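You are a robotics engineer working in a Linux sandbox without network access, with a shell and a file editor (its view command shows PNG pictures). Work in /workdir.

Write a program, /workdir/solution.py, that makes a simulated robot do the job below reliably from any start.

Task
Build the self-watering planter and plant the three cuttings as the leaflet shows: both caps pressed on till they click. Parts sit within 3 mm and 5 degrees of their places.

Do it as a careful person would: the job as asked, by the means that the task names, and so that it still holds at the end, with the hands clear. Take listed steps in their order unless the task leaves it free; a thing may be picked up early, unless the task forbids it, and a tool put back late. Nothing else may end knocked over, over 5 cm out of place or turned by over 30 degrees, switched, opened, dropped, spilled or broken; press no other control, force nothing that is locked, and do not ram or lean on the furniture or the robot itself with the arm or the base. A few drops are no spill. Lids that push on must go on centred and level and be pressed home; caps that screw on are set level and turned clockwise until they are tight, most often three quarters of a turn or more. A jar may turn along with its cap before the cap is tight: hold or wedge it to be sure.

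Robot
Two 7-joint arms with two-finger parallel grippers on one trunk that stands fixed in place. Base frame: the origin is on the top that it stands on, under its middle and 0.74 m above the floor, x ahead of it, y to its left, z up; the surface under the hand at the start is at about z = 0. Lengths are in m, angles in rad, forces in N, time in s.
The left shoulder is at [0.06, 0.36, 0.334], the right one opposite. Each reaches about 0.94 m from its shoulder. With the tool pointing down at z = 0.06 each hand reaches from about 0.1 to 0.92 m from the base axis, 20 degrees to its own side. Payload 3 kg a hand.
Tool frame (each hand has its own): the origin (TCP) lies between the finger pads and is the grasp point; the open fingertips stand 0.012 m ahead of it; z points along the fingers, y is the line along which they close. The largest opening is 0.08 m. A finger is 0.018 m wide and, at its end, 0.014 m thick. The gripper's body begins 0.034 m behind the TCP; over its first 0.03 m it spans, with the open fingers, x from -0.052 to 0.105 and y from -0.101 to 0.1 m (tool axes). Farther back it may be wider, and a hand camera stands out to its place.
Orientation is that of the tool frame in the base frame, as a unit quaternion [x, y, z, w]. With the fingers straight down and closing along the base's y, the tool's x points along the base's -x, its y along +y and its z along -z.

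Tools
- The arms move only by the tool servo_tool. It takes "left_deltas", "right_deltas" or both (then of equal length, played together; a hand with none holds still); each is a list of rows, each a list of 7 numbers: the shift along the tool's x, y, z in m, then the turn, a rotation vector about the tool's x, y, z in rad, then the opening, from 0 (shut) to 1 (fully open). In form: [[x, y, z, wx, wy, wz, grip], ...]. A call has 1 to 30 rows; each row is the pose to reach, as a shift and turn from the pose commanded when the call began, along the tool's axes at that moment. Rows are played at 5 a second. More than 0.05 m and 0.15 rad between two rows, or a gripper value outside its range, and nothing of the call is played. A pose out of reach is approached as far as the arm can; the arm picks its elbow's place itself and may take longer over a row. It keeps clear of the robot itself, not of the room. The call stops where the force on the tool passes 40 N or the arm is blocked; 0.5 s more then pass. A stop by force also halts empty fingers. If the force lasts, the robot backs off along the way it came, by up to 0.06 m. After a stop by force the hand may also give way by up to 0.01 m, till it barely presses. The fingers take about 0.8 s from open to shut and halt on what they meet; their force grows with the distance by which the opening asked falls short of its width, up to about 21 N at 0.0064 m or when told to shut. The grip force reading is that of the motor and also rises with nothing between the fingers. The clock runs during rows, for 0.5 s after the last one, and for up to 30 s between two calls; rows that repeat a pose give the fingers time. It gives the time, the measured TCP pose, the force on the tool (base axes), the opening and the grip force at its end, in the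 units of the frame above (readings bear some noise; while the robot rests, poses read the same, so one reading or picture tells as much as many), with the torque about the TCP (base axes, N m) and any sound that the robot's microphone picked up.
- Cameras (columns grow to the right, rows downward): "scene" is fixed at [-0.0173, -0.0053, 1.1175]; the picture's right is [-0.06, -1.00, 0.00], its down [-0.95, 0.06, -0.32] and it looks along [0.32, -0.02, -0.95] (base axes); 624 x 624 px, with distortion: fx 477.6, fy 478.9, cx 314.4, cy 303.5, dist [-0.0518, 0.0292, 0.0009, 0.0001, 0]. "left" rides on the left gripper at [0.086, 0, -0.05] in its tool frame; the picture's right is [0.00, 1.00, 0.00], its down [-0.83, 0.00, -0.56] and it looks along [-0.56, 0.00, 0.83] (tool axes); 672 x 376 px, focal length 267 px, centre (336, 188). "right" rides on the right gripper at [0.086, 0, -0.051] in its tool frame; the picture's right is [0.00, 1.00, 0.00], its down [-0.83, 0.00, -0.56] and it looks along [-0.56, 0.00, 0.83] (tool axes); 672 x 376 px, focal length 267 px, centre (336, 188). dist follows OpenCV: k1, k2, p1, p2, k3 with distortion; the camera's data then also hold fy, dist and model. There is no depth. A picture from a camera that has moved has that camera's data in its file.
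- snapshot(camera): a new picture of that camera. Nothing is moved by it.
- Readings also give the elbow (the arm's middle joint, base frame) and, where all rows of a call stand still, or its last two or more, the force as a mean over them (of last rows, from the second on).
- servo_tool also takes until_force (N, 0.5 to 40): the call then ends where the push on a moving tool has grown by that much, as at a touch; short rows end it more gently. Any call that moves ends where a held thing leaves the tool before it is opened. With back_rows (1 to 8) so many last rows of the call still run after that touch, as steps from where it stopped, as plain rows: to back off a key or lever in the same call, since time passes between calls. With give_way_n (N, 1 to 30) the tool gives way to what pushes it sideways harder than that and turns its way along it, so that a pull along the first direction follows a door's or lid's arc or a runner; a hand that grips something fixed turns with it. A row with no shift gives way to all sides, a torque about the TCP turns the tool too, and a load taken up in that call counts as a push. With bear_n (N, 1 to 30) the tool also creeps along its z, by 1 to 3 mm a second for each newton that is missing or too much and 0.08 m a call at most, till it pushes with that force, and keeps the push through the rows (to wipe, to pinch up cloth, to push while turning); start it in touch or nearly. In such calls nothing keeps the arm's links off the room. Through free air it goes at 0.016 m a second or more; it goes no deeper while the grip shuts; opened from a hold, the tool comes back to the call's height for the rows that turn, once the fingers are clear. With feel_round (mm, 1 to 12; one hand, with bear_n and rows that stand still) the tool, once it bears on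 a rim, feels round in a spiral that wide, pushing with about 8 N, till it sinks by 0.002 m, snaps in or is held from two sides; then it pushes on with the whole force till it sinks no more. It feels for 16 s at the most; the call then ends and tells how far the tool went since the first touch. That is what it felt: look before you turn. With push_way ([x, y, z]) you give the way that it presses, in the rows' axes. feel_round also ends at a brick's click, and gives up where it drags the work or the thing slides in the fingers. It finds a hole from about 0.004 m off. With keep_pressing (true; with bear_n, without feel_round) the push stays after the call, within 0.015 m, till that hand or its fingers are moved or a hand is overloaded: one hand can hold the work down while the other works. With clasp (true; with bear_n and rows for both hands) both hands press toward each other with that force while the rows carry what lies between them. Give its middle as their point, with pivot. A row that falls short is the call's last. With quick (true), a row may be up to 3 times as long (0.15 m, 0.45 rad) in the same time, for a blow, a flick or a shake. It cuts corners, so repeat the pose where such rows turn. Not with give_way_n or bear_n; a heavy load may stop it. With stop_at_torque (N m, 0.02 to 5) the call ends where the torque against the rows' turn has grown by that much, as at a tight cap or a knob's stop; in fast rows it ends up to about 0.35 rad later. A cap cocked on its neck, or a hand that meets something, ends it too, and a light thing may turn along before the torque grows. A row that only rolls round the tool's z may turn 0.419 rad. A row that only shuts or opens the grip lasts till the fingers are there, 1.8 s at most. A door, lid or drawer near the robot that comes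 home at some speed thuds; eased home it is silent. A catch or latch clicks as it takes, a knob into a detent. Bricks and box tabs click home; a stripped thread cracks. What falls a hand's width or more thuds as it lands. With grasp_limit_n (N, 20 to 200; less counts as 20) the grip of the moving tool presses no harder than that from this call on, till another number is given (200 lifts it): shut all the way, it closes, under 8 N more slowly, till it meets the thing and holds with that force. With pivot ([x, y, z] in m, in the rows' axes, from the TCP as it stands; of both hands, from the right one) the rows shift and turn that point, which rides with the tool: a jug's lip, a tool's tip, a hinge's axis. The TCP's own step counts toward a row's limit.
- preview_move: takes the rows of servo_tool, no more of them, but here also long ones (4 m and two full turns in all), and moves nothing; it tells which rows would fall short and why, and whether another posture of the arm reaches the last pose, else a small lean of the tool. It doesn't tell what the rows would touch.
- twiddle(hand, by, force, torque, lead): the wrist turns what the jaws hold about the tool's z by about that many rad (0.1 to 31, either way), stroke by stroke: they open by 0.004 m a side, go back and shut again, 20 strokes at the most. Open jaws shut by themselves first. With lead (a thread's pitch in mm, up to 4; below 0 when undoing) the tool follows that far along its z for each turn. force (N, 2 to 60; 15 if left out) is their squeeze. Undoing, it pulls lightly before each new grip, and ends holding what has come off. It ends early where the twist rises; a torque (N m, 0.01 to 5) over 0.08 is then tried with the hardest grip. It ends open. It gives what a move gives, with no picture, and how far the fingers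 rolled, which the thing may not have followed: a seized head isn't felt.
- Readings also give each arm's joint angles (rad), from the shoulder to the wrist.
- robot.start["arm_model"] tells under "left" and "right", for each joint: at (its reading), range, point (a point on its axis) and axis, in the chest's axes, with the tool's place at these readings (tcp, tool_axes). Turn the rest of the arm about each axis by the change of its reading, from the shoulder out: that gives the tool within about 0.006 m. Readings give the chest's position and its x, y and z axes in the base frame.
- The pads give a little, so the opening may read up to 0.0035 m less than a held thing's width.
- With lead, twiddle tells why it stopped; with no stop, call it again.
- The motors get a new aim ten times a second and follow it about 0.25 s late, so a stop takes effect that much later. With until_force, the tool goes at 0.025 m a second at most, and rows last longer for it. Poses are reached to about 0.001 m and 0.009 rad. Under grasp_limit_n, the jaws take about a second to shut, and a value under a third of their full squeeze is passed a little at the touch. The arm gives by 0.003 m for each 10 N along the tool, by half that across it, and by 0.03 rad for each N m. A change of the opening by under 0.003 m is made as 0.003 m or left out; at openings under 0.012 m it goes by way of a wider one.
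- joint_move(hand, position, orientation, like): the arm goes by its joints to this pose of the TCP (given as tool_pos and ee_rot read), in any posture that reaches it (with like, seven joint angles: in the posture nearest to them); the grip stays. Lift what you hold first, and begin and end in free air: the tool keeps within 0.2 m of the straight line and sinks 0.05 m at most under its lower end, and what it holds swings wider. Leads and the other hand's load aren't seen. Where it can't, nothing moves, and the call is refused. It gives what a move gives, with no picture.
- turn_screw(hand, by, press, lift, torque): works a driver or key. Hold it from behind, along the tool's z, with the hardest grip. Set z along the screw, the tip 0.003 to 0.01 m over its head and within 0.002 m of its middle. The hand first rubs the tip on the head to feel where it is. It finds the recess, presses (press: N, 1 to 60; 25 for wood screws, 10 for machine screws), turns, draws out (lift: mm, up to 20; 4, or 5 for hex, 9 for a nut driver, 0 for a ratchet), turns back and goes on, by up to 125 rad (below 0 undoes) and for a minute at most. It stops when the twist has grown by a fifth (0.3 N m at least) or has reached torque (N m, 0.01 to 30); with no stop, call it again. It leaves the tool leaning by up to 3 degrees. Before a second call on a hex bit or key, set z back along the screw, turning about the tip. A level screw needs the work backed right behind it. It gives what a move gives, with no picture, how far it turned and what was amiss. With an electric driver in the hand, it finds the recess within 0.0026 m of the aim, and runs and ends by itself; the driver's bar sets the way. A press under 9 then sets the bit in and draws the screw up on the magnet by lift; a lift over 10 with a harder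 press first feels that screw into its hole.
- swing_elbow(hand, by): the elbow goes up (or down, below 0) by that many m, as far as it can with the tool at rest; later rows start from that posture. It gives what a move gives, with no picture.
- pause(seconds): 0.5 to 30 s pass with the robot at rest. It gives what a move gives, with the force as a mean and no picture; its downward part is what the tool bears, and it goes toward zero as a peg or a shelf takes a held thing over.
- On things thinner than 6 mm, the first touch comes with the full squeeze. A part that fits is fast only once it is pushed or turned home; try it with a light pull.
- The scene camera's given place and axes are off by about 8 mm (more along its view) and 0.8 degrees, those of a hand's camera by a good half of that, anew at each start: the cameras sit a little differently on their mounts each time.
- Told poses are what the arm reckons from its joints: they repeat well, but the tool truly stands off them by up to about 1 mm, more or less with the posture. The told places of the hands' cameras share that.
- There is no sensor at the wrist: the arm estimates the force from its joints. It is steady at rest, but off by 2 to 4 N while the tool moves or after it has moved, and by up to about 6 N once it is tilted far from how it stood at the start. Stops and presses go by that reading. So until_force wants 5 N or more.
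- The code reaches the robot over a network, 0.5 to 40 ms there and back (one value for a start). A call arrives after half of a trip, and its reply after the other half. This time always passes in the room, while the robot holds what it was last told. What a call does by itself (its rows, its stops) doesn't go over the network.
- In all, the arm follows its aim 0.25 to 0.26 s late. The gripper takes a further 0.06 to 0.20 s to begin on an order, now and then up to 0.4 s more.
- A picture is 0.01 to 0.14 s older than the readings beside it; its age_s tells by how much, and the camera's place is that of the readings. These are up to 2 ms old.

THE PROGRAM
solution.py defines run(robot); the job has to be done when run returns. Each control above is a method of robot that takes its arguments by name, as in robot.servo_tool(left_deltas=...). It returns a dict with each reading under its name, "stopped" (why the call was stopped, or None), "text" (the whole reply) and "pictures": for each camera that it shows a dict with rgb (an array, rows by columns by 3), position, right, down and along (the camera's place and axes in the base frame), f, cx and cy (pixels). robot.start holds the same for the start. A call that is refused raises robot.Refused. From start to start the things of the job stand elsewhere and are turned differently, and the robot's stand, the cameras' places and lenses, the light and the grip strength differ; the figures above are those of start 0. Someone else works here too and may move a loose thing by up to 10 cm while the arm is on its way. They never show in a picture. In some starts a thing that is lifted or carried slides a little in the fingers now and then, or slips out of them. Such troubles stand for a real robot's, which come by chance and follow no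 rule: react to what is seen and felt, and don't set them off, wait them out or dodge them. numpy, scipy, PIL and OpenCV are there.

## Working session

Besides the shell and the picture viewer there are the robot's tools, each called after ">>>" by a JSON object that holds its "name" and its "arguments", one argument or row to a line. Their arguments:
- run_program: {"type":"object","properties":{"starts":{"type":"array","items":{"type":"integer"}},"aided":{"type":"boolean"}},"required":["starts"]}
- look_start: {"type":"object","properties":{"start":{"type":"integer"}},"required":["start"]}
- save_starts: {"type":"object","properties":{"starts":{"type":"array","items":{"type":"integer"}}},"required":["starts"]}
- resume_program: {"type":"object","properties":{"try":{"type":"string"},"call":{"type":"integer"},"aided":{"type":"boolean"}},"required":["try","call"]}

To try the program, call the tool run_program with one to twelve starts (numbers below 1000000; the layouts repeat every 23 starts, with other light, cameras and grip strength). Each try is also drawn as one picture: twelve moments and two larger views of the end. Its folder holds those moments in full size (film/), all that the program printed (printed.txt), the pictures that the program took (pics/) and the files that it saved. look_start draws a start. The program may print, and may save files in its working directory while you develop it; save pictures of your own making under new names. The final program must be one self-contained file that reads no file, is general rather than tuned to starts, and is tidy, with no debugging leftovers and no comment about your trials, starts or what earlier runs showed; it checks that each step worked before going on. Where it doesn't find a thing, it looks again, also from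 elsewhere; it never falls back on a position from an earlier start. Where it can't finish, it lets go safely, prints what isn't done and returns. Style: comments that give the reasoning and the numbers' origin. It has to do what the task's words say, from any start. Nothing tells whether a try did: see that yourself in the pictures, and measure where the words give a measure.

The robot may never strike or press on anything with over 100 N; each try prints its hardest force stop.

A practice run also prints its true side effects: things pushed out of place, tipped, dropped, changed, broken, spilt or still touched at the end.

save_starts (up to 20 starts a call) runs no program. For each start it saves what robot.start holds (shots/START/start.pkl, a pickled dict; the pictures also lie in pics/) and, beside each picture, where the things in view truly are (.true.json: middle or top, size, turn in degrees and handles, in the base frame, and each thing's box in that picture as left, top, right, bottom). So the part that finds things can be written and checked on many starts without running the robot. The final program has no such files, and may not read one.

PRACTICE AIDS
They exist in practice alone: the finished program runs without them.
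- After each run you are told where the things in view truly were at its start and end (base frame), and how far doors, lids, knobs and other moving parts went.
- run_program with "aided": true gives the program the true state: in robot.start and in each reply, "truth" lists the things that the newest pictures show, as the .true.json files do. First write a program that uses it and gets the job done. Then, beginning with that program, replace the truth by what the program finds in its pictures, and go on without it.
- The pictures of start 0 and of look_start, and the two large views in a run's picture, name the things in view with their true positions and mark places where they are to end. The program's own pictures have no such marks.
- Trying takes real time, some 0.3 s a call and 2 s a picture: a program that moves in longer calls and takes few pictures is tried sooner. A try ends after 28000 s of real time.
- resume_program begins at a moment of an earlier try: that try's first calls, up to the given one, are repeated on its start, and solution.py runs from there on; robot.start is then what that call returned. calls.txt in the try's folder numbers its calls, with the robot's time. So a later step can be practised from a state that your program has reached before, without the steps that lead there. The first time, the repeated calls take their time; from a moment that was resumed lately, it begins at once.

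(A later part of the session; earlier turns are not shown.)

```bash
cd /workdir; cat src/a_head.py src/b_shapes.py src/c_arm.py
```

```text
"""Builds the self-watering planter of the leaflet with two arms and their hand cameras.

The hands first photograph the whole table, calibrate their cameras on the trough and find
every part. Then the parts go in one by one, in the leaflet's order. Each is measured again from
close by, gripped, measured in the fingers, fed into its place with a force stop, and looked at
once it is released. A part that lies on its side, or that cannot be taken the way it has to go
in, is first stood on a free spot of the table.

Lengths are in m and angles in rad, except where a number is multiplied by MM or DEG. A pose is a
4 x 4 matrix. The parts' measures were taken from pictures of the parts.
"""
import re
from contextlib import suppress
from functools import cached_property, lru_cache

import cv2
import numpy as np
from scipy.ndimage import gaussian_filter1d, map_coordinates
from scipy.spatial import ConvexHull, cKDTree
from scipy.spatial.distance import cdist
from scipy.spatial.transform import Rotation

MM = 0.001
DEG = np.pi / 180
UP = np.array([0.0, 0.0, 1.0])


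class Trouble(Exception):
    """A step did not go as planned. The caller looks again and tries anew."""


class NoWay(Trouble):
    """An arm finds no free way to where it should go. It has not moved."""


class Slip(Trouble):
    """The held thing has left this arm's fingers."""

    def __init__(self, arm):
        super().__init__(f"a part slipped out of the {arm.side} hand")
        self.arm = arm


# ----------------------------------------------------------------------------- poses

def pose_of(position=(0, 0, 0), rotation=None):
    pose = np.eye(4)
    pose[:3, 3] = position
    if rotation is not None:
        pose[:3, :3] = rotation
    return pose


def turn(x=0.0, y=0.0, z=0.0):
    """The pose that turns by this rotation vector."""
    return pose_of(rotation=cv2.Rodrigues(np.array([x, y, z], float))[0])


def turns_about(axis, angles):
    """The poses that turn by these angles about x (0), y (1) or z (2)."""
    poses = np.tile(np.eye(4), (len(angles), 1, 1))
    i, j = (axis + 1) % 3, (axis + 2) % 3
    poses[:, i, i] = poses[:, j, j] = np.cos(angles)
    poses[:, j, i], poses[:, i, j] = np.sin(angles), -np.sin(angles)
    return poses


def moved(pose, by):
    """The pose (or poses) shifted along the base axes."""
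    pose = pose.copy()
    pose[..., :3, 3] += by
    return pose


def placed(pose, points):
    return np.asarray(points) @ pose[:3, :3].T + pose[:3, 3]


def inverse(pose):
    back = np.zeros_like(pose)
    back[..., :3, :3] = pose[..., :3, :3].swapaxes(-1, -2)
    back[..., :3, 3:] = -back[..., :3, :3] @ pose[..., :3, 3:]
    back[..., 3, 3] = 1
    return back


def rotation_vector(rotation):
    return Rotation.from_matrix(rotation).as_rotvec()


def unit(vector):
    vector = np.asarray(vector, float)
    return vector / np.maximum(np.linalg.norm(vector, axis=-1, keepdims=True), 1e-12)


def yaw_of(pose):
    return np.arctan2(pose[1, 0], pose[0, 0])


def tilt_of(pose):
    return np.arccos(np.clip(pose[2, 2], -1, 1))


def wrapped(angle):
    return (angle + np.pi) % (2 * np.pi) - np.pi


def gap_between(a, b):
    """How far apart two poses are, and by what angle."""
    return np.linalg.norm(a[:3, 3] - b[:3, 3]), np.linalg.norm(rotation_vector(a[:3, :3].T @ b[:3, :3]))


def between(a, b, share):
    """The pose that lies this share of the way from a to b."""
    twist = rotation_vector(a[:3, :3].T @ b[:3, :3])
    return moved(a @ turn(*(twist * share)), (b[:3, 3] - a[:3, 3]) * share)


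def tool_pose(position, yaw=0.0, pitch=0.0):
    """Fingers down, the camera toward -x; then pitched about the line along which the fingers
    close (above 0 the camera rises over the TCP), and turned about the vertical."""
    return pose_of(position) @ turn(z=yaw) @ turn(y=pitch + np.pi)


# ----------------------------------------------------------------------------- the things' shapes

def ring(radius, middle, count=40):
    angles = np.arange(count) * 2 * np.pi / count
    return np.c_[radius * np.cos(angles), radius * np.sin(angles), np.zeros(count)] + middle


class Piece:
    """A convex piece of a thing, given by its corners in mm."""

    def __init__(self, corners, colour=None):
        self.corners = np.asarray(corners, float) * MM
        self.colour = colour
        self.middle = self.corners.mean(0)
        self.extent = np.linalg.norm(self.corners - self.middle, axis=1).max()
        hull = ConvexHull(self.corners)
        self.faces = np.unique(hull.equations.round(5), axis=0)
        # Points over the surface, about 6 mm apart, for keeping clear of it.
        skin = []
        for triangle in self.corners[hull.simplices]:
            count = int(np.linalg.norm(triangle - triangle[[1, 2, 0]], axis=1).max() / 0.005) + 1
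            i, j = np.triu_indices(count + 1)
            skin.append(np.c_[i, j - i, count - j] / count @ triangle)
        skin = np.vstack([self.corners, *skin])
        self.skin = skin[np.unique((skin / 0.006).round(), axis=0, return_index=True)[1]]

    def heights(self, points):
        """How far the points lie over each face."""
        return points @ self.faces[:, :3].T + self.faces[:, 3]

    def span(self, start, ends):
        """Where the lines from start (0) through ends (1) enter and leave the piece. A line
        that misses it leaves before it enters."""
        rates = (ends - start) @ self.faces[:, :3].T
        meets = -self.heights(start) / np.where(np.abs(rates) < 1e-12, 1e-12, rates)
        return (np.where(rates < 0, meets, -np.inf).max(1),
                np.where(rates >= 0, meets, np.inf).min(1))


def lathed(*profile, at=(0, 0), colour=None):
    """A round piece from its (height, radius) pairs."""
    return Piece(np.vstack([ring(radius, [*at, height]) for height, radius in profile]), colour)


def block(xs, ys, zs):
    return Piece([[x, y, z] for x in xs for y in ys for z in zs])


def rod(start, end, radius):
    way = unit(np.subtract(end, start))
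    across = np.array([[way[2], 0, -way[0]], [0, 1, 0], way])     # rods lie in the x-z plane
    section = ring(radius, [0, 0, 0], 20) @ across
    return Piece(np.vstack([section + start, section + end]))


def leaf(stalk, tip):
    """A heart-shaped leaf: at each share of its length, its half width and how its edges rise."""
    stalk, tip = np.array(stalk, float), np.array(tip, float)
    aside = unit(np.cross(UP, tip - stalk))
    blade = [stalk + share * (tip - stalk) + side * width * aside + rise * UP for side in (-1, 1)
             for share, width, rise in ((0.03, 8, 0.5), (0.15, 13.6, 1.5), (0.33, 14.5, 2.5), (0.6, 10.5, 3))]
    return Piece([stalk, tip, *blade], "leaf")


def circle_mark(middle, radius, brighter):
    """A sharp round edge on a level face: its points, outward directions, and on which side it
    is brighter (1 inside, -1 outside, 0 unknown)."""
    count = int(np.clip(3 * radius, 20, 48))
    return ring(radius, middle, count) * MM, ring(1, [0, 0, 0], count), np.full(count, brighter)


def line_mark(start, end, outward, count):
    return np.linspace(start, end, count) * MM, np.tile(outward, (count, 1)), np.ones(count)


class Grip:
    """A place to hold a thing by: a rod of this width through a point (mm). The pads' middles may
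    lie up to leeway (mm, back and forth) along the rod from there. They close across the rod from
    any side or, where it is flat, along closing. On their way they may have to pass a wider spot.
    Second-best grips have a cost."""

    def __init__(self, point, width, leeway, along=UP, closing=None, passing=0, cost=0.0):
        self.point, self.width, self.leeway = np.array(point) * MM, width * MM, np.array(leeway) * MM
        self.openings = max(width, passing) * MM + np.array([0.014, 0.009])     # to take, to let go
        self.flat, self.cost = closing is not None, cost
        across = closing if self.flat else (0, 1, 0)
        self.frame = pose_of(self.point, np.array([np.cross(across, along), across, along]).T)

    def holds(self, side, lean, along, across):
        """The thing's poses in the tool frame, and their costs, for numbers from 0 to 1: from
        which side the pads close, how the fingers lean about that line, and how far off the best
        spot the pads lie. They are 18 mm square, with their middles 2 mm ahead of the TCP."""
        side = 2 * np.pi * (np.floor(2 * side) / 2 if self.flat else side)
        lean, along, across = 2 * np.pi * lean, 2 * along - 1, 2 * across - 1
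        brink = 0.007 * (np.abs(np.cos(lean)) + np.abs(np.sin(lean)))       # 2 mm inside their edge
        shifts = np.c_[brink * across, 0 * across, np.abs(along) * self.leeway[(along > 0).astype(int)]]
        pads = turns_about(2, side) @ moved(turns_about(1, lean), shifts)
        off = 0.6 * along ** 2 + across ** 2
        return inverse(self.frame @ pads @ pose_of([0, 0, -0.002])), self.cost + 0.7 * off + 0.6 * off ** 2


def end_grip(length):
    """A short round thing that lies can be taken by its two ends."""
    return Grip((0, 0, length / 2), length, (-4, 4), along=(1, 0, 0), closing=UP, cost=1)


class Shape:
    """A kind of thing. Its frame has z up and its origin under its middle as it stands.

    grips lists the best first. turns counts the ways that it may be turned about z in its place;
    0 for any way. A thing that is not outlined is measured by its marks alone. solid picks the
    points (mm) of its surface by which it is looked for.
    """

    def __init__(self, name, colour, pieces, marks=(), grips=(), turns=0, outlined=True, solid=None):
        self.name, self.colour, self.pieces = name, colour, pieces
        self.marks = [np.concatenate(column) for column in zip(*marks)]
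        self.grips, self.turns = grips, turns
        self.body = [piece for piece in pieces if piece.colour != "leaf"]
        self.outlined = pieces if outlined else []
        self.corners = np.vstack([piece.corners for piece in self.body])
        self.skin = np.vstack([piece.skin for piece in pieces])
        self.height = self.corners[:, 2].max()
        self.radius = np.linalg.norm(self.corners[:, :2], axis=1).max()
        self.middle = np.array([0, 0, self.height / 2])
        # A part stands safely on the table if it is at least a sixth as wide as it is tall.
        self.stands = bool(grips) and np.ptp(self.corners[:, :2], axis=0).min() > self.height / 6
        self.extent = np.linalg.norm(self.skin - self.middle, axis=1).max()
        self.large = self.extent > 0.15
        # Probes lie a little inside it, where pictures from any side show its colour. The halo
        # lies a little outside, where they should not.
        skin = np.vstack([piece.skin for piece in self.body])
        outward = np.vstack([piece.faces[piece.heights(piece.skin).argmax(1), :3] for piece in self.body])
        some = np.random.default_rng(0).permutation(np.flatnonzero(solid(skin / MM) if solid else skin[:, 2] > -1))
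        count = int(np.clip(2000 * self.extent, 60, 200))
        self.probes = (skin - 0.0015 * outward)[some[:count]]
        if self.large:      # from above, all pictures show its colour over it and under it too
            some = some[np.abs(outward[some, 2]) < 0.9]
        halo, hull = (skin + 0.006 * outward)[some[:8 * count]], ConvexHull(self.corners).equations
        self.halo = halo[(halo @ hull[:, :3].T + hull[:, 3]).max(1) > 0.004][:count]


PICK_LIFT = 0.045       # straight up out of the board's deepest hole (25 mm), with room to spare


class Thing:
    def __init__(self, shape, pose):
        self.shape, self.pose = shape, pose
        self.held = False
        self.fitted = False     # sits in its place in the planter
        self.lift = PICK_LIFT   # how far straight up it has to be lifted from where it is
        self.lost = False       # it is not where its pose says
        self.sure = True        # its pose is, or was till it was lost, good enough to plan a grip
        self.clicked = False    # a cap that was heard to snap on
        self.presses = 0        # how often a cap was pressed in vain since it was set on

    @property
    def middle(self):
        return placed(self.pose, self.shape.middle)

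    @property
    def bottom(self):
        return placed(self.pose, self.shape.corners)[:, 2].min()

    @property
    def standing(self):
        return bool(tilt_of(self.pose) < 0.3)

    def set_down(self, spot, upright):
        """Its pose when set down on the spot, by the least turn: upright, or else on its side."""
        tilt = tilt_of(self.pose)
        wanted = 0 if upright else tilt if abs(tilt - np.pi / 2) < 0.3 else np.pi / 2
        hinge = unit(np.cross(UP, self.pose[:3, 2]) + [1e-6, 0, 0])
        pose = turn(*hinge * (wanted - tilt)) @ moved(self.pose, -self.middle)
        return moved(pose, spot - placed(pose, self.shape.corners)[:, 2].min() * UP)


# Places in the frame of the trough or the deck (mm): x runs toward the end with the gauge.
POT_PLACES = [(-115, -8), (-25, -8), (65, -8)]
GAUGE_PLACE = (140, -28)
FILLER_PLACE = (140, 28)
ARCH_PLACES = [(-105, 46), (35, 46)]
ARCH_SOCKETS = [(x + leg, y) for x, y in ARCH_PLACES for leg in (-45, 45)]

TROUGH = Shape("trough", "grey", [
    block((-175, 175), (-57, 57), (0, 5)),
    block((-180, 180), (-62.5, -57), (0, 60)), block((-180, 180), (57, 62.5), (0, 60)),
    block((-180, -174.5), (-57, 57), (0, 60)), block((174.5, 180), (-57, 57), (0, 60)),
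    *[lathed((0, 11), (20, 11), at=place) for place in POT_PLACES]], marks=[
    *[circle_mark((*place, 20), 11.2, 1) for place in POT_PLACES],
    *[circle_mark((*place, 20), 6.4, -1) for place in POT_PLACES],
    circle_mark((*GAUGE_PLACE, 18), 17.2, 1), circle_mark((*GAUGE_PLACE, 18), 11.6, -1)], outlined=False)

DECK_TOP = 12       # over the lower edge of the lip that drops into the trough
DECK = Shape("deck", "white", [
    block((-180, 180), (-62.5, 62.5), (8, DECK_TOP)), block((-173, 173), (-56, 56), (0, 8)),
    block((16, 24), (-33, 17), (DECK_TOP, 36)),
    lathed((DECK_TOP, 10.5), (25, 10.5), at=FILLER_PLACE),
    *[lathed((DECK_TOP, 8), (32, 8), at=place) for place in ARCH_SOCKETS]], marks=[
    *[line_mark((-176, side * 62.5, DECK_TOP), (176, side * 62.5, DECK_TOP), (0, side, 0), 60)
      for side in (-1, 1)],
    *[line_mark((side * 180, -59, DECK_TOP), (side * 180, 59, DECK_TOP), (side, 0, 0), 24)
      for side in (-1, 1)],
    *[circle_mark((*place, DECK_TOP), 24, -1) for place in POT_PLACES],
    circle_mark((*GAUGE_PLACE, DECK_TOP), 11.5, -1), circle_mark((*FILLER_PLACE, 25), 6.5, -1),
    *[circle_mark((*place, 32), 4.3, -1) for place in ARCH_SOCKETS]],
    grips=[Grip((20, -3, 27), 8, (-2, 6), closing=(1, 0, 0))], turns=1, outlined=False,
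    solid=lambda points: cdist(points[:, :2], [*POT_PLACES, GAUGE_PLACE]).min(1) > 27)

WICK = Shape("wick", "cream", [lathed((0, 5), (1, 6), (35, 6), (36, 5))],
             marks=[circle_mark((0, 0, 36), 5.2, 0)],
             grips=[Grip((0, 0, 29), 12, (-11, 10)), end_grip(36)])
FILLER_CAP = Shape("filler cap", "blue", [lathed((0, 16), (18, 16), (19.4, 15.4), (20, 14))],
                   grips=[Grip((0, 0, 14), 32, (-4, 7)), end_grip(20)])
POT = Shape("pot", "clay", [lathed((0, 20), (26, 23.5)), lathed((26, 28), (40, 28))],
            marks=[circle_mark((0, 0, 40), 24.5, -1)],
            grips=[Grip((0, 0, 38), 56, (-5, 5))])
# The tube is held just under its collar, where the pads lie on it over their whole height.
TUBE = Shape("gauge tube", "green", [lathed((0, 10), (1, 11), (95, 11)), lathed((82, 14), (86, 14))],
             marks=[circle_mark((0, 0, 95), 8, -1)],
             grips=[Grip((0, 0, 70), 22, (-20, 1), passing=28), Grip((0, 0, 86), 28, (-2, 3), cost=0.7)])
FLOAT = Shape("gauge float", "red", [
    lathed((0, 5), (2, 7), (30, 7), (35, 2.6)), lathed((35, 2.6), (83, 2.6)),
    lathed((83, 2.6), (87, 6), (102, 6), (105, 4))],
    grips=[Grip((0, 0, 103), 12, (-8, 3)), Grip((0, 0, 20), 14, (-6, 6), cost=1)])
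GAUGE_CAP = Shape("gauge cap", "clear", [lathed((0, 15), (34, 15), (36, 14.5), (37.5, 13), (38, 11))],
                  grips=[Grip((0, 0, 23), 30, (-8, 10)), end_grip(38)])
ARCH_LINE = [(-45, 0, 0), *[(-45 * np.cos(a), 0, 126 + 45 * np.sin(a))
                            for a in np.linspace(0, np.pi, 11)], (45, 0, 0)]
ARCH = Shape("cane arch", "cane", [rod(a, b, 4) for a, b in zip(ARCH_LINE, ARCH_LINE[1:])], grips=[
    Grip((0, 0, 170), 8, (-2, 2), along=(1, 0, 0), closing=(0, 1, 0)),
    *[Grip((x, 0, 110), 8, (-30, 10), cost=1) for x in (-45, 45)]], turns=2)
CUTTING = Shape("cutting", "brown", [
    lathed((0, 15), (2, 16), (34, 19)), lathed((34, 5.8), (119, 5.8), (120, 5)),
    leaf((6.5, 3, 47), (37.5, 4, 71.5)), leaf((-5.5, -4.5, 62), (-35.5, -11.3, 87.5))],
    grips=[Grip((0, 0, 110), 12, (-8, 9))], turns=1)

# The board has recesses, 15 mm deep, for wicks, float, tube and cuttings, and four sockets.
BOARD_TOP = 20
RECESSES = [(-90, -95, 6.5), (-45, -95, 6.5), (0, -95, 6.5), (45, -95, 7.5), (95, -95, 11.5),
            (-85, -10, 17.7), (0, -10, 17.7), (85, -10, 17.7)]
BOARD = Shape("parts board", "wood", [
    block((-125, 125), (-115, 115), (0, BOARD_TOP)),
    *[lathed((BOARD_TOP, 7.5), (30, 7.5), at=(x, 85)) for x in (-107.5, -17.5, 17.5, 107.5)]],
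    marks=[circle_mark((x, y, BOARD_TOP), radius, -1) for x, y, radius in RECESSES])
LEAFLET = Shape("leaflet", "print", [Piece([[x, y, z] for x in (-210, 210) for y, z in (
    (-96, 0), (96, 0), (54, 265), (60, 262))])], solid=lambda points: (points[:, 1] < 40) & (points[:, 2] < 5))


# ----------------------------------------------------------------------------- the arms

FULL_OPENING = 0.08
FINGERTIP = 0.012           # ahead of the TCP
CAMERA_LEAN = 34.3 * DEG    # at this pitch of the tool its camera looks straight down
ROW_SHIFT, ROW_TURN, ROWS_PER_CALL = 0.048, 0.14, 30    # just inside servo_tool's limits
LONGEST_SWING = 0.9         # of a joint in one joint_move: the tool then strays little from a straight line


def hand_boxes(opening):
    """The hand as boxes in the tool frame (lows, highs): two fingertips, two finger roots, the
    body, the block on its back, the camera, its stalk and the handle on the wrist."""
    half = opening / 2 / MM
    boxes = np.array([
        [-9, half, -7, 9, half + 14, 12], [-9, -half - 14, -7, 9, -half, 12],
        [-11, half + 8, -34, 11, half + 26, -7], [-11, -half - 26, -34, 11, -half - 8, -7],
        [-20, -101, -112, 20, 101, -34], [-52, -17, -82, -20, 17, -44],
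        [73, -16, -83, 108, 16, -47], [20, -6, -98, 76, 6, -68],
        [-80, -80, -158, 0, 0, -110]]) * MM
    return boxes[:, :3], boxes[:, 3:]


def camera_pose(picture):
    """A camera's frame has x to the right, y down and z along its view."""
    axes = np.array([picture["right"], picture["down"], picture["along"]]).T
    return pose_of(picture["position"], Rotation.from_matrix(axes).as_matrix())


class Arm:
    """One arm: a model of its joints, and moves of its tool to poses in the base frame."""

    # Radii of the balls that link_balls sets along the arm: shoulder (2), upper arm (2),
    # elbow (2), forearm (6), wrist (4).
    BALLS = np.array([65, 65, 60, 60, 60, 60, 60, 60, 45, 45, 50, 50, 55, 50, 50, 46]) * MM

    def __init__(self, robot, side):
        self.robot, self.side = robot, side
        model = robot.start["arm_model"][side]
        chest = pose_of(robot.start["chest position"], np.array(robot.start["chest axes"]).T)
        self.reference = np.array(model["at"])
        self.limits = np.array(model["range"])
        self.points = placed(chest, model["point"])
        self.axes = unit(np.array(model["axis"]) @ chest[:3, :3].T)
        self.crosses = np.cross(np.eye(3)[None], self.axes[:, None, :])
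        self.tool = chest @ pose_of(model["tcp"], Rotation.from_matrix(
            np.array(model["tool_axes"]).T).as_matrix())
        self.base = np.array([*self.points[0, :2], 0.0])
        self.snapped = False            # a cap has been heard to snap
        self.read(robot.start)
        self.aim = self.pose            # the pose last commanded: rows count from it
        self.opening = FULL_OPENING     # the opening last asked for
        self.mounts = []
        self.note_mount(robot.start["pictures"][side])
        self.camera_error = np.eye(4)   # from the camera's told pose to its true one
        self.gains = np.ones(3, np.float32)     # even out the camera's brightness and colour cast
        self.way = None                 # the Way that the hand is on; None in free air
        self.load = self.grip = self.origin = None      # the held thing, its Grip, the Place it came from
        self.hold = np.eye(4)           # the held thing's pose in the tool frame

    # -- model

    def forward(self, joints):
        """Tool poses, and the joints' points and axes, for rows of joint angles."""
        joints = np.atleast_2d(joints)
        rotation = np.tile(np.eye(3), (len(joints), 1, 1))
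        shift = np.zeros((len(joints), 3))
        points, axes = [], []
        for j, cross in enumerate(self.crosses):
            points.append(rotation @ self.points[j] + shift)
            axes.append(rotation @ self.axes[j])
            angle = (joints[:, j] - self.reference[j])[:, None, None]
            rotation = rotation @ (np.eye(3) + np.sin(angle) * cross
                                   + (1 - np.cos(angle)) * (cross @ cross))
            shift = points[-1] - rotation @ self.points[j]
        poses = np.tile(np.eye(4), (len(joints), 1, 1))
        poses[:, :3, :3], poses[:, :3, 3] = rotation, shift
        return poses @ self.tool, np.stack(points, 1), np.stack(axes, 1)

    def solve(self, poses, seeds, rounds=12):
        """Joint angles near the seeds that reach the poses, by damped least squares, and whether
        they do. The third joint, which swings the elbow out, stays as seeded."""
        poses = poses.reshape(-1, 4, 4)
        joints = np.array(np.broadcast_to(seeds, (len(poses), 7)), float)
        for _ in range(rounds):
            now, points, axes = self.forward(joints)
            twist = rotation_vector(poses[:, :3, :3] @ now[:, :3, :3].transpose(0, 2, 1))
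            error = np.hstack([poses[:, :3, 3] - now[:, :3, 3], 0.3 * twist])
            slope = np.concatenate([np.cross(axes, now[:, None, :3, 3] - points), 0.3 * axes], 2)
            slope[:, 2] = 0
            normal = slope.transpose(0, 2, 1) @ slope + 1e-4 * np.eye(6)
            step = (slope @ np.linalg.solve(normal, error[..., None]))[..., 0]
            joints += step * 0.6 / np.maximum(np.abs(step).max(1, keepdims=True), 0.6)
            joints[:, :6] = joints[:, :6].clip(self.limits[:6, 0], self.limits[:6, 1])
        return joints, np.linalg.norm(error, axis=1) < 0.001

    def posture(self, poses, swing=0.0):
        """Elbow-up joint angles for the poses, the third joint at swing, and whether they reach."""
        poses = poses.reshape(-1, 4, 4)
        wrist = poses[:, :3, 3] - 0.2 * poses[:, :3, 2] - self.base
        sign = np.sign(self.axes[0, 2])     # the two arms count their turns in opposite senses
        bearing = np.arctan2(wrist[:, 1], wrist[:, 0])
        seeds = np.tile([0, 0, 0, 2.2, 0, 1.3, 0], (len(poses), 1))
        seeds[:, 0], seeds[:, 2] = sign * bearing - swing, swing
        seeds[:, 6] = sign * (bearing - np.arctan2(-poses[:, 0, 1], poses[:, 1, 1]))
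        joints, reached = self.solve(poses, seeds, rounds=20)
        middle = self.limits[6].mean()
        joints[:, 6] = middle + wrapped(joints[:, 6] - middle)
        return joints, reached

    def slack(self, joints):
        """How far each joint is from the nearer end of its range."""
        return np.minimum(joints - self.limits[:, 0], self.limits[:, 1] - joints)

    def link_balls(self, joints):
        """Tool poses, and the middles of the balls (see BALLS) that stand for the links."""
        poses, points, axes = self.forward(joints)
        shoulder, upper, elbow, wrist = (points[:, j] for j in (1, 2, 3, 4))
        along = axes[:, 4] * np.sign(np.sum(axes[:, 4] * (wrist - elbow), 1, keepdims=True))
        return poses, np.stack([
            shoulder + 0.07 * axes[:, 1], shoulder - 0.07 * axes[:, 1],
            0.6 * shoulder + 0.4 * upper, 0.3 * shoulder + 0.7 * upper,
            elbow + 0.055 * axes[:, 3], elbow - 0.055 * axes[:, 3],
            wrist - 0.31 * along, wrist - 0.22 * along,
            wrist - 0.11 * along + 0.07 * axes[:, 5], wrist - 0.11 * along - 0.07 * axes[:, 5],
            wrist + 0.075 * axes[:, 5], wrist - 0.075 * axes[:, 5],
            wrist, *[poses[:, :3, 3] - back * poses[:, :3, 2] for back in (0.247, 0.197, 0.152)],
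        ], 1)

    # -- moves

    def read(self, reply):
        rotation = Rotation.from_quat(reply[f"{self.side}_ee_rot"]).as_matrix()
        self.pose = pose_of(reply[f"{self.side}_tool_pos"], rotation)
        self.joints = np.array(reply[f"{self.side}_joint angles"])
        self.force = np.array(reply[f"{self.side}_force"])
        self.width = reply[f"{self.side}_gripper_width"]
        self.snapped |= bool(re.search(r"heard:.*(snap|click)", reply["text"]))
        self.reply = reply

    def note_mount(self, picture):
        """The camera's told pose in the tool frame, as a mean that evens out the readings' noise."""
        self.mounts.append(inverse(self.pose) @ camera_pose(picture))
        mean = np.mean(self.mounts[:12], 0)
        self.mount = pose_of(mean[:3, 3], Rotation.from_matrix(mean[:3, :3]).as_matrix())

    def rows(self, poses):
        back = inverse(self.aim)
        steps = [back @ pose for pose in poses]
        grip = self.opening / FULL_OPENING
        return {f"{self.side}_deltas": [
            [*s[:3, 3].tolist(), *rotation_vector(s[:3, :3]).tolist(), grip] for s in steps]}

    def play(self, poses, **options):
        """One call of servo_tool. Returns why it ended early, or None."""
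        self.read(self.robot.servo_tool(**self.rows(poses), **options))
        stopped = self.reply["stopped"]
        if not stopped and "out of reach" in self.reply["text"]:
            stopped = "out of reach"
        strayed = np.linalg.norm(self.pose[:3, 3] - poses[-1][:3, 3]) > 0.004
        self.aim = self.pose if stopped or strayed or "bear_n" in options else poses[-1]
        if stopped and "left the tool" in stopped:
            raise Slip(self)
        return stopped

    def heed(self, stopped):
        """On a way that should be free, any early end is trouble."""
        if stopped:
            raise Slip(self) if "left the tool" in stopped else Trouble(f"the {self.side} hand was stopped: {stopped}")

    def move(self, *poses, pace=1.0):
        """Through the poses, at this share of the top speed, easing in and out so that what is
        held does not turn in the pads."""
        knots = [self.aim, *poses]
        lengths = [max(*np.divide(gap_between(a, b), (ROW_SHIFT, ROW_TURN)), 1e-9) for a, b in zip(knots, knots[1:])]
        marks = np.r_[0, np.cumsum(lengths)] / pace
        # Long ways are cut into equal calls, each with half-speed first and last rows, and one
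        # more in which the arm comes to rest.
        calls = int(np.ceil(marks[-1] / (ROWS_PER_CALL - 2)))
        for call in range(calls):
            steps = np.r_[0.5, np.ones(int(np.ceil(marks[-1] / calls)) - 1), 0.5, 0]
            shares = (call + np.cumsum(steps) / steps.sum()) / calls
            places = np.interp(shares * marks[-1], marks, np.arange(len(knots)))
            whole = np.minimum(places.astype(int), len(knots) - 2)
            self.heed(self.play([between(knots[k], knots[k + 1], place - k) for k, place in zip(whole, places)]))

    def lower(self, by, stride, force):
        """Straight down, by stride a row, till the tool is pushed with force. True if it was."""
        count = int(np.ceil(by / stride))
        poses = [moved(self.aim, -by * k / count * UP) for k in range(1, count + 1)]
        return any(self.play(poses[first:first + ROWS_PER_CALL], until_force=force)
                   for first in range(0, count, ROWS_PER_CALL))

    def follow(self, postures):
        """Through the postures, in straight lines of the joints, so that the elbow goes the planned
        way too. Where such a move is refused, rows take the tool along the same way."""
        for start, end in zip([self.joints, *postures], postures):
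            swings = np.linspace(start, end, int(np.abs(end - start).max() / LONGEST_SWING) + 2)
            for before, like in zip(swings, swings[1:]):
                poses = self.forward(np.linspace(before, like, 12))[0]
                try:
                    self.read(self.robot.joint_move(
                        hand=self.side, position=poses[-1, :3, 3].tolist(), like=like.tolist(),
                        orientation=Rotation.from_matrix(poses[-1, :3, :3]).as_quat().tolist()))
                except self.robot.Refused:
                    self.move(*poses[1:], pace=0.7)
                else:
                    self.aim = self.pose
                    if np.abs(self.joints - like).max() > 0.08: note('  posture', self.side, (self.joints - like) / DEG, like)  # DEV
                    self.heed(self.reply["stopped"])

    def set_opening(self, opening, **options):
        """The fingers take up to 0.6 s to begin and 0.8 s for their whole way: 7 rows."""
        self.opening = float(np.clip(opening, 0, FULL_OPENING))
        self.play([self.aim] * 7, **options)
```

```bash
cd /workdir; cat src/d_plan.py
```

```text
# ----------------------------------------------------------------------------- planning

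# The least gap to other things for each box of the hand. The fingers work close to things by
# nature and are placed most exactly, so what they have to spare counts two or three times.
HAND_GAPS = np.array([1, 1, 2, 2, 4, 4, 4, 4, 4]) * MM
HAND_WEIGHTS = np.array([3, 3, 2, 2, 1, 1, 1, 1, 1])
LINK_GAP = 0.01
SELF_GAP = 0.022        # the controller falls short of poses where the robot is nearer to itself
# What the hand, the links and the robot against itself should have to spare beyond that.
LIKED_SPARE = np.array([12, 30, 20]) * MM
# How far each joint stays from the ends of its range. Near those of the wrist the controller
# swings the elbow far out, so they are given a wide berth.
LEAST_SLACK = np.array([0.1, 0.1, 0.1, 0.03, 0.2, 0.12, 0.2])
LIKED_SLACK = np.array([0.4, 0.4, 0.4, 0.2, 0.8, 0.4, 0.7])
UNFIT = 100             # added to the cost of a plan that breaks one of these limits
EASY = 3.0              # a plan that costs no more than this is not worth a detour
HOVER = 0.015           # a part is first measured this far over all that is round its place
LATTICE_CORNER, LATTICE_STEP, LATTICE_SIZE = np.array([-110, -130, -190]) * MM, 0.002, (126, 131, 118)


def fixed_balls(arms, bracket_less=0.0):
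    """Balls (x, y, z, radius) for the arms' feet and columns, the camera post and its bracket."""
    column = [[0, 0, z, radius] for z, radius in (
        (0.02, 0.078), (0.06, 0.072), (0.1, 0.066), (0.14, 0.062), (0.18, 0.06), (0.22, 0.06),
        (0.26, 0.06))] + [[x, y, 0.03, 0.06] for x in (-0.04, -0.1) for y in (-0.04, 0.04)]
    bracket = np.array([[0, 0, 0.01, 0.05], [0, 0, 0.06, 0.04]] + [
        [x, 0, 0.11, 0.03] for x in (-0.08, -0.04, 0, 0.02, 0.045)]) - [0, 0, 0, bracket_less]
    pole = [[-0.15 * (z - 0.05), 0, z, 0.03] for z in np.arange(0.15, 0.95, 0.04)]
    return np.vstack([*(np.array(column) + [*arm.base, 0] for arm in arms), bracket, pole])


def box_distance(low, high, x, y, z):
    """How far points lie outside a box; below 0 inside."""
    beyond = [np.abs(v - (a + b) / 2) - (b - a) / 2 for v, a, b in zip((x, y, z), low, high)]
    return (np.sqrt(sum(np.maximum(v, 0) ** 2 for v in beyond))
            + np.minimum(np.maximum(np.maximum(beyond[0], beyond[1]), beyond[2]), 0))


@lru_cache(maxsize=8)
def hand_lattice(opening_mm):
    """What the hand has to spare against a point, for a lattice of points in the tool frame."""
    axes = np.ix_(*(corner + LATTICE_STEP * np.arange(size)
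                    for corner, size in zip(LATTICE_CORNER, LATTICE_SIZE)))
    spare = np.full(LATTICE_SIZE, 0.03, np.float32)
    for low, high, least, weight in zip(*hand_boxes(opening_mm * MM), HAND_GAPS, HAND_WEIGHTS):
        distance = box_distance(low, high, *axes)
        np.minimum(spare, weight * (distance - least), out=spare, casting="unsafe")
    return spare


def hand_to_table(poses, opening):
    """What the hand has to spare against the table, at each tool pose. The table's height is
    known best of all, so this counts three times."""
    lows, highs = hand_boxes(opening)
    heights = (poses[:, None, 2, 3] + poses[:, 2, :3] @ (lows + highs).T / 2
               - np.abs(poses[:, 2, :3]) @ (highs - lows).T / 2)
    return 3 * ((heights - HAND_GAPS) * HAND_WEIGHTS).min(1)


def hand_to_points(poses, opening, points):
    """What the hand has to spare against the points, at each tool pose."""
    lattice, spare = hand_lattice(round(opening / MM)), np.full(len(poses), 0.03)
    to_cells = (pose_of(LATTICE_STEP / 2 - LATTICE_CORNER) @ inverse(poses) / LATTICE_STEP).astype(np.float32)
    hearts = poses[:, :3, 3] - 0.07 * poses[:, :3, 2]       # all of the hand lies within 0.15 m
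    points = points[((points > hearts.min(0) - 0.15) & (points < hearts.max(0) + 0.15)).all(1)]
    for first in range(0, len(poses) if len(points) else 0, 16):
        batch = to_cells[first:first + 16]
        cells = (batch[:, :3, :3] @ points.T.astype(np.float32) + batch[:, :3, 3:]).astype(np.int32)
        spare[first:first + 16] = lattice.take(
            np.ravel_multi_index(cells.swapaxes(0, 1), LATTICE_SIZE, mode="clip")).min(1)
    return spare


def hand_to_balls(poses, opening, balls):
    """The gap between the hand and the nearest ball, at each tool pose."""
    local = (balls[..., :3] - poses[:, None, :3, 3]) @ poses[:, :3, :3]
    k, i = np.nonzero(np.linalg.norm(local + [0, 0, 0.07], axis=2) < 0.27)
    radii = np.broadcast_to(balls[..., 3], local.shape[:2])[k, i]
    gaps = np.full(len(poses), 0.07)
    for low, high in zip(*hand_boxes(opening)):
        np.minimum.at(gaps, k, box_distance(low, high, *local[k, i].T) - radii)
    return gaps


def strain(*shares, unfit=UNFIT):
    """What it costs each plan to have only these shares of the room that it would like to spare."""
    shares = np.column_stack(shares)
    worst = shares.min(1)
    return 2 * ((1 - shares.clip(-3, 1)) ** 2).sum(1) + (worst < 0) * (unfit - 10 * worst)


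def cheapest(plans):
    return min(filter(None, plans), key=lambda plan: plan.cost, default=None)


class Place:
    """Where a thing is or is to go: its pose, how far straight up it has to be lifted from there,
    and in how many ways it may be turned about the vertical (0: any)."""

    def __init__(self, pose, lift=PICK_LIFT, turns=1):
        self.pose, self.lift, self.turns = pose, lift, turns

    def turned(self, shape, shares):
        """Its poses for these shares of a full turn."""
        shares = np.floor(shares * self.turns) / self.turns if self.turns else shares
        middle = placed(self.pose, shape.middle)
        return moved(turns_about(2, 2 * np.pi * shares) @ moved(self.pose, -middle), middle)

    def nearest(self, shape, pose):
        """Of its poses, the one that is turned least from this."""
        poses = self.turned(shape, np.arange(1440) / 1440)
        return poses[np.sum(poses[:, :3, :3] * pose[:3, :3], (1, 2)).argmax()]


class Way:
    """A checked way for a hand: in along its fingers from a gate in free air, then straight down
    to the goal. gate_joints is the arm's posture at the gate."""

    def __init__(self, goal, lift, gate_joints=None, cost=0.0):
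        self.goal, self.lift, self.gate_joints, self.cost = goal, lift, gate_joints, cost
        self.above = moved(goal, lift * UP)
        self.gate = self.above @ pose_of([0, 0, -0.05])

    def steps(self):
        """Poses along the way, from the goal outward."""
        rises = np.linspace(0, self.lift, int(self.lift / 0.035) + 2)
        return [*(moved(self.goal, rise * UP) for rise in rises), (self.above + self.gate) / 2, self.gate]


class Transfer:
    """One hand's plan for taking a thing by a grip and putting it in a place, while the other arm
    waits in the posture aside. hold is the thing's pose in the tool frame."""

    def __init__(self, thing, grip, hold, arm, aside, pick, put, place, cost):
        self.thing, self.grip, self.hold, self.arm, self.aside = thing, grip, hold, arm, aside
        self.pick, self.put, self.place, self.cost = pick, put, place, cost


class Planner:
    """Knows what stands where, and finds grips and ways that touch nothing else."""

    def __init__(self, arms):
        self.arms = arms
        self.things = []
        self.fixed = fixed_balls(arms)
        # The controller keeps no gap to the post's low bracket, so 4 mm will do there.
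        self.guarded = fixed_balls(arms, SELF_GAP - 0.004)
        self.random = np.random.default_rng(0)
        # Until the table's edges are seen, the arms stay about where they start.
        self.fence = np.array([[-0.45, -0.62], [0.73, 0.7]])
        self.table = np.array([[0, -0.4], [0.7, 0.4]])

    def other(self, arm):
        return self.arms[1 - self.arms.index(arm)]

    def all(self, shape):
        return [thing for thing in self.things if thing.shape is shape]

    def rest(self, arm, work=()):
        """The posture in which an arm waits: its hand high over its foot, above all that the
        other does. Its shoulder stands out sideways, so it faces any work near its foot."""
        near = [point[:2] - arm.base[:2] for point in work if np.linalg.norm(point[:2] - arm.base[:2]) < 0.22]
        bearing = np.clip(np.arctan2(near[0][1], near[0][0]), -1, 1) if near else 0.0
        return arm.posture(pose_of(arm.base) @ turn(z=bearing) @ tool_pose([0.3, 0, 0.72]))[0][0]

    def room(self, without=(), added=()):
        """A search tree of points on the things."""
        things = [thing for thing in self.things if thing not in without and not thing.held]
        points = np.vstack([[[0, 0, 9]], *(placed(thing.pose, thing.shape.skin) for thing in [*things, *added])])
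        return cKDTree(points[points[:, 2] > 0.002], balanced_tree=False)

    def spare(self, arm, joints, opening, room, aside):
        """For each posture, what the hand and the links have to spare against the room, and the
        robot against itself, with the other arm in the posture aside."""
        poses, balls = arm.link_balls(joints)
        other_pose, other_balls = self.other(arm).link_balls(aside)
        other_hand = placed(other_pose[0], [[0, y, -0.06] for y in (-0.06, 0, 0.06)]
                            + [[0.07, 0, -0.06], [0, 0, -0.02]])
        robot = np.vstack([self.guarded, np.c_[other_balls[0], Arm.BALLS], np.c_[other_hand, np.full(5, 0.06)]])
        links, radii = balls[:, 4:], Arm.BALLS[4:]      # from the elbow on
        to_things = room.query(links, distance_upper_bound=0.11)[0]
        to_fence = np.minimum(links[..., :2] - self.fence[0], self.fence[1] - links[..., :2]).min(2)
        link_gap = (np.minimum(np.minimum(to_things, to_fence), links[..., 2]) - radii).min(1)
        palms = poses[:, :2, 3] - 0.07 * poses[:, :2, 2]        # the hand is a ball of 0.1 m here
        link_gap = np.minimum(link_gap, np.minimum(palms - self.fence[0], self.fence[1] - palms).min(1) - 0.1)
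        apart = cdist(links.reshape(-1, 3), robot[:, :3]).reshape(len(links), len(radii), -1)
        own = np.dstack([balls[:, :4], np.tile(Arm.BALLS[:4], (len(balls), 1))])
        self_gap = np.minimum.reduce([(apart - robot[:, 3] - radii[:, None]).min((1, 2)),
                                      hand_to_balls(poses, opening, robot), hand_to_balls(poses, opening, own)])
        hand = np.minimum(hand_to_points(poses, opening, room.data), hand_to_table(poses, opening))
        return np.c_[hand, link_gap - LINK_GAP, self_gap - SELF_GAP]

    def load_gaps(self, points, room):
        """The gap between what is carried (a row of points for each pose) and all else."""
        to_robot = (cdist(points.reshape(-1, 3), self.fixed[:, :3]) - self.fixed[:, 3]).min(1)
        to_things = room.query(points, distance_upper_bound=0.04)[0]
        return np.minimum.reduce([to_robot.reshape(to_things.shape), to_things, points[..., 2]]).min(1)

    # -- grips

    def path_costs(self, arm, path, swings, opening, room, aside):
        """The costs of a batch of short paths (a list of batches of tool poses), and the postures
        at their ends."""
        joints, reached = arm.posture(path[0], swings)
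        shares = np.full((len(joints), 10), np.inf)
        for poses in path:
            joints, there = arm.solve(poses, joints, rounds=4)
            reached &= there
            shares = np.minimum(shares, np.c_[self.spare(arm, joints, opening, room, aside) / LIKED_SPARE,
                                              (arm.slack(joints) - LEAST_SLACK) / (LIKED_SLACK - LEAST_SLACK)])
        return (strain(shares) + 2 * UNFIT * ~reached + 0.4 * np.abs(swings)
                + (0.9 - joints[:, 3]).clip(0)                              # an arm stretched out
                + 0.02 * np.abs(joints[:, 6] - arm.joints[6])), joints      # a long turn of the wrist

    def best_way(self, arm, goals, lift, opening, thing, aside):
        """The cheapest Way to one of these tool poses at the thing, or None."""
        costs, joints = self.path_costs(arm, Way(goals, lift).steps(), 0.0, opening, self.room([thing]), aside)
        best = costs.argmin()
        return Way(goals[best], lift, joints[best], costs[best]) if costs[best] < UNFIT else None

    def poke(self, thing):
        """The arm, its Way and the other arm's posture for pressing on the thing's top with shut,
        upright fingers."""
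        top = placed(thing.pose, thing.shape.height * UP)
        goals = np.array([tool_pose(top + FINGERTIP * UP, yaw) for yaw in np.arange(36) * 10 * DEG])
        asides = [self.rest(self.other(arm), [top]) for arm in self.arms]
        ways = [self.best_way(arm, goals, 0.01, 0.0, thing, aside) for arm, aside in zip(self.arms, asides)]
        if not any(ways):
            raise Trouble(f"no hand gets onto the {thing.shape.name}")
        best = ways.index(cheapest(ways))
        return self.arms[best], ways[best], asides[best]

    def way_down(self, arm, place):
        """The Way by which the arm brings its load to the place as it holds it now, or None."""
        goals = place.turned(arm.load.shape, np.arange(72) / 72) @ inverse(arm.hold)
        return self.best_way(arm, goals, place.lift, arm.grip.openings[1], arm.load, self.other(arm).joints)

    def allows(self, pose, opening):
        """Whether a hand with this pose is clear of things and table, if only just."""
        return min(hand_to_points(pose[None], opening, self.room().data)[0],
                   hand_to_table(pose[None], opening)[0] / 2) > -0.006

    def transfer(self, thing, place=None, start=None, without=(), added=(), enough=1.5):
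        """The cheapest Transfer of the thing from start (where it is, if left out) to the place,
        or None. With no place it is only picked up. The search ends at a cost that is enough.

        Among the things the window for a hand may be only a few degrees wide, so grips are drawn
        at random and the best of them are improved by small random changes.
        """
        shape, ends = thing.shape, [start or Place(thing.pose, thing.lift), *([place] if place else [])]
        around = self.room([thing, *without], added)
        best = None
        for grip in shape.grips:
            search = GripSearch(self, thing, grip, ends, around)
            for arm in sorted(self.arms, key=lambda arm: search.reach(arm)):
                if best and best.cost < enough + grip.cost:
                    return best
                best = cheapest([best, search.best(arm, enough)])
        return best

    def free_spots(self, thing, away_from=()):
        """Roomy spots on the table, within easy reach, to set the thing down on; the best first."""
        xs, ys = (np.arange(low + 0.08, high - 0.08, 0.02) for low, high in self.table.T)
        spots = np.array([[x, y, 0] for x in xs for y in ys])
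        room = cKDTree(self.room([thing]).data[1:, :2]).query(spots[:, :2])[0] - thing.shape.radius
        reach = np.array([np.linalg.norm(spots - arm.base, axis=1) for arm in self.arms])
        usable = (room > 0.015) & (reach.min(0) > 0.2) & (spots[:, 0] > 0.15)
        for point in away_from:
            usable &= np.linalg.norm(spots[:, :2] - point[:2], axis=1) > 0.16
        merit = room.clip(0, 0.1) - 0.1 * (reach.max(0) - 0.65).clip(0) - 0.5 * (0.34 - reach.min(0)).clip(0)
        found = []
        while usable.any() and len(found) < 4:
            found.append(spots[usable][merit[usable].argmax()])
            usable &= np.linalg.norm(spots - found[-1], axis=1) > 0.12
        return found

    def stopover(self, thing, place, upright, stops=0):
        """The Transfer that sets the thing down on a free spot, upright or on its side, so that it
        goes on to the place easily; or the first of several that do. Its cost is that of the
        whole way. None if there is none."""
        for spot in self.free_spots(thing)[:3]:
            onward = self.transfer(thing, place, Place(thing.set_down(spot, upright), turns=0))
            if onward:
                stop = Place(onward.pick.goal @ onward.hold, HOVER, thing.shape.turns if upright else 1)
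                first = self.first_move(thing, stop, stops)
                if first:
                    first.cost += onward.cost + 1
                    return first
        return None

    def first_move(self, thing, place, stops=2):
        """The first Transfer of the cheapest way to the place with no more than so many stops."""
        best = self.transfer(thing, place)
        if not stops or (best and best.cost < EASY):
            return best
        alone = self.transfer(thing)
        if not alone or (best and best.cost < alone.cost + 2):
            return best
        if not thing.standing:
            best = cheapest([best, self.stopover(thing, place, False)])
        if stops > 1 and thing.shape.stands and (thing.standing or not best):
            best = cheapest([best, self.stopover(thing, place, True, int(not thing.standing))])
        return best

    def clearing_move(self, thing):
        """If a loose neighbour makes the thing hard to get at: the Transfer that takes that one
        out of the way. Otherwise None."""
        alone = self.transfer(thing, enough=1)
        limit = alone.cost - 1 if alone else UNFIT
        if limit < 1:
            return None
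        near = sorted((other for other in self.things if other is not thing and other.shape.stands
                       and not other.fitted and np.linalg.norm(other.middle - thing.middle) < 0.22),
                      key=lambda other: np.linalg.norm((other.middle - thing.middle)[:2]))
        for gone in [[other] for other in near] + [near] * (len(near) > 1):
            freed = self.transfer(thing, without=gone, enough=1)
            for other in gone if freed and freed.cost < limit else ():
                for spot in self.free_spots(other, [thing.middle]):
                    stop = Place(other.set_down(spot, other.standing), HOVER, 0)
                    move = self.transfer(other, stop)
                    if move and move.cost < limit + 1:
                        return move
        return None

    def early_move(self, thing, place, planter, gone):
        """If the thing will be hard to get at once the parts gone stand in the planter: the Transfer
        that takes it to a free spot now. Otherwise None."""
        later = self.transfer(thing, without=gone, added=planter, enough=EASY - 1)
        if later and later.cost < EASY:
            return None
        now = self.transfer(thing, enough=1)
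        if not now or (later and now.cost > later.cost - 0.5):
            return None
        return self.stopover(thing, place, thing.standing)

    def next_move(self, things, place):
        """The next Transfer toward getting one of the things into the place, or None."""
        best = None
        for thing in sorted(things, key=lambda thing: np.linalg.norm(thing.middle - place.pose[:3, 3])):
            best = cheapest([best, self.transfer(thing, place)])
            if best and best.cost < EASY / 2:
                break
        if best and best.cost < EASY:
            return best
        for thing in [best.thing] if best else things:
            move = self.clearing_move(thing) or cheapest([best, self.first_move(thing, place)])
            if move:
                return move
        return None

    # -- travel through free air

    def route(self, arm, goal, load=()):
        """Postures that lead from where the arm is to the goal posture, with nothing in the way
        between them; or None. load holds points of what is carried, in the tool frame."""
        room, start, aside = self.room(), arm.joints, self.other(arm).joints
        carried = np.vstack([[[0, side * (arm.width / 2 + 0.007), 0.008] for side in (-1, 1)], *load])

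        def least_spare(joints):
            poses = arm.forward(joints)[0]
            points = carried @ poses[:, :3, :3].swapaxes(1, 2) + poses[:, None, :3, 3]
            # The robot knows itself far better than the room: there a quarter of the spare will do.
            return np.minimum((self.spare(arm, joints, arm.width, room, aside) * [1, 1, 4]).min(1),
                              self.load_gaps(points, room) - 0.004), poses[:, :3, 3]

        def line(a, b):
            return np.linspace(a, b, int(np.abs(b - a).max() / 0.04) + 2)

        # Near the ends there may be as little to spare as there is at them; further on, 20 mm.
        end_spares, ends = least_spare(np.array([start, goal]))

        def is_free(a, b):
            spares, points = least_spare(line(a, b))
            wanted = end_spares - 0.002 + (cdist(points, ends) - 0.04).clip(0) * 0.15
            return (spares >= wanted.min(1).clip(max=0.02)).all()

        # A tree of free lines grows from each end, by tool poses that are raised, drawn toward
        # where the arm is at ease and turned a little at random, till the trees see each other.
        trees = [[[start]], [[goal]]]
        for attempt in range(300):
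            grown, facing = trees[attempt % 2], trees[1 - attempt % 2]
            path = grown[self.random.integers(len(grown))]
            if attempt:
                pose = arm.forward(path[-1])[0][0]
                outward = (pose[:3, 3] - arm.base) * [1, 1, 0]
                easing = unit(outward) * np.clip(np.linalg.norm(outward), 0.36, 0.6) - outward
                stray = self.random.normal(size=7) * min(attempt / 30, 1)
                shift = self.random.uniform(0.02, 0.2) * UP + self.random.uniform() * easing + 0.05 * stray[:3]
                joints, reached = arm.solve(moved(pose @ turn(*0.2 * stray[3:6]), shift),
                                            path[-1] + np.eye(7)[2] * 0.2 * stray[6], rounds=15)
                if not (reached[0] and (arm.slack(joints) > LEAST_SLACK / 2).all() and is_free(path[-1], joints[0])):
                    continue
                path = [*path, joints[0]]
                grown.append(path)
            for rest in [facing[0], *facing[1:][-3:]]:
                if is_free(path[-1], rest[-1]):
                    return (path + rest[::-1])[::1 - 2 * (attempt % 2)][1:]
        return None


class GripSearch:
    """Looks for the best way to take a thing by one of its grips from one place to another.

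    A candidate is a row of numbers from 0 to 1: four for the hold (see Grip.holds), and for each
    of the two places how the thing is turned there and how far the elbow swings out.
    """

    CHANGES = np.array([0.03, 0.015, 0.2, 0.2, 0.03, 0.1, 0.03, 0.1])

    def __init__(self, planner, thing, grip, ends, around):
        self.planner, self.thing, self.grip, self.ends, self.around = planner, thing, grip, ends, around
        self.middles = [placed(end.pose, thing.shape.middle) for end in ends]
        self.skin = thing.shape.skin[::len(thing.shape.skin) // 40 + 1]
        # The hand alone rules out most candidates, whichever arm it is on. Those that the table
        # only just forbids are mended. Some chance in the choice keeps the candidates varied.
        random = planner.random
        draws = random.uniform(size=(20000, 8))
        draws[:, 5::2] = 0.5 + (draws[:, 5::2] - 0.5) * (random.uniform(size=(len(draws), 1)) < 0.4)
        draws = draws[np.argsort(self.hand_costs(draws) + random.exponential(3, len(draws)))[:1000]]
        costs = self.table_costs(draws)
        for _ in range(3):
            draws, costs = self.improved(draws, costs, self.table_costs, 4, 0.7)
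        costs = self.hand_costs(draws, thorough=True)
        self.draws = draws[np.argsort(costs + random.exponential(1, len(draws)))[:240]]

    def table_costs(self, draws):
        spares = [hand_to_table(poses, opening) for poses, opening in zip(self.goals(draws)[1], self.grip.openings)]
        return strain(np.min(spares, 0) / LIKED_SPARE[0])

    def hand_costs(self, draws, thorough=False):
        holds, goals, costs = self.goals(draws)
        for poses, opening in zip(goals, self.grip.openings):
            spares = [hand_to_table(poses, opening)]
            if thorough:
                spares += [hand_to_points(poses, opening, self.around.data), self.own_spare(holds),
                           hand_to_balls(poses, opening, self.planner.guarded) - SELF_GAP]
            costs += strain(np.min(spares, 0) / LIKED_SPARE[0], unfit=0)
        return costs

    def improved(self, draws, costs, cost_of, tries, size):
        """Each candidate, or the best of so many random changes of it if that is better."""
        random = self.planner.random
        shape = (len(draws), tries, 8)
        changed = draws[:, None] + size * self.CHANGES * random.normal(size=shape) * (random.uniform(size=shape) < 0.6)
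        changed[..., [2, 3, 5, 7]] = changed[..., [2, 3, 5, 7]].clip(0, 1)
        found = cost_of(changed.reshape(-1, 8)).reshape(-1, tries)
        best = changed[np.arange(len(draws)), found.argmin(1)]
        return np.where((found.min(1) < costs)[:, None], best, draws), np.minimum(costs, found.min(1))

    def reach(self, arm):
        """How far the places are from where this arm works best."""
        return sum(abs(np.linalg.norm(middle - arm.base) - 0.47) for middle in self.middles)

    def own_spare(self, holds):
        """What the hand has to spare against the thing itself, whose pose it knows best."""
        return 2 * hand_to_points(inverse(holds), self.grip.openings[0], self.thing.shape.skin)

    def goals(self, draws):
        """The holds, the tool's poses at the places, and what the holds cost."""
        holds, costs = self.grip.holds(*draws[:, :4].T)
        goals = [end.turned(self.thing.shape, draws[:, 4 + 2 * k]) @ inverse(holds)
                 for k, end in enumerate(self.ends)]
        # Upright fingers grip most surely.
        return holds, goals, costs + sum(0.35 * np.arccos(np.clip(-poses[:, 2, 2], -1, 1)) ** 2 for poses in goals)

    def judge(self, arm, aside, draws):
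        holds, goals, costs = self.goals(draws)
        costs += strain(self.own_spare(holds) / LIKED_SPARE[0])
        ways = [Way(poses, end.lift) for poses, end in zip(goals, self.ends)]
        for k, (way, opening) in enumerate(zip(ways, self.grip.openings)):
            swings = 2.4 * (draws[:, 5 + 2 * k] - 0.5)
            more, way.gate_joints = self.planner.path_costs(arm, way.steps(), swings, opening, self.around, aside)
            # The empty hand passes the thing itself on its way in or out.
            passing = [inverse(way.goal @ holds) @ moved(way.goal, rise * UP) for rise in (0.012, 0.024, 0.04)]
            spare = hand_to_points(np.vstack(passing), opening, self.thing.shape.skin).reshape(3, -1).min(0)
            costs = costs + more + strain(spare / 0.002)
            poses = way.gate @ holds
            points = self.skin @ poses[:, :3, :3].swapaxes(1, 2) + poses[:, None, :3, 3]
            costs = costs + strain((self.planner.load_gaps(points, self.around) - 0.006) / 0.015)
        return holds, ways, costs

    def best(self, arm, enough):
        """The cheapest Transfer by this arm, or None."""
        if max(np.linalg.norm(middle - arm.base) for middle in self.middles) > 0.95:
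            return None
        draws = self.draws
        aside = self.planner.rest(self.planner.other(arm), self.middles)
        costs = self.judge(arm, aside, draws)[2]
        for generation in range(12):
            keep = np.argsort(costs)[:max(12 - generation, 4)]
            draws, costs = draws[keep], costs[keep]
            hopeless = costs[0] > UNFIT and costs[0] % UNFIT > 100 / (1 + generation)
            if (generation > 1 and costs[0] < enough) or (generation > 3 and hopeless):
                break
            draws, costs = self.improved(draws, costs, lambda rows: self.judge(arm, aside, rows)[2],
                                         12, 0.85 ** generation)
        if costs.min() >= UNFIT:
            return None
        holds, ways, _ = self.judge(arm, aside, draws[[costs.argmin()]])
        ways = [Way(way.goal[0], way.lift, way.gate_joints[0]) for way in ways]
        return Transfer(self.thing, self.grip, holds[0], arm, aside, ways[0], ways[-1], self.ends[-1], costs.min())
```

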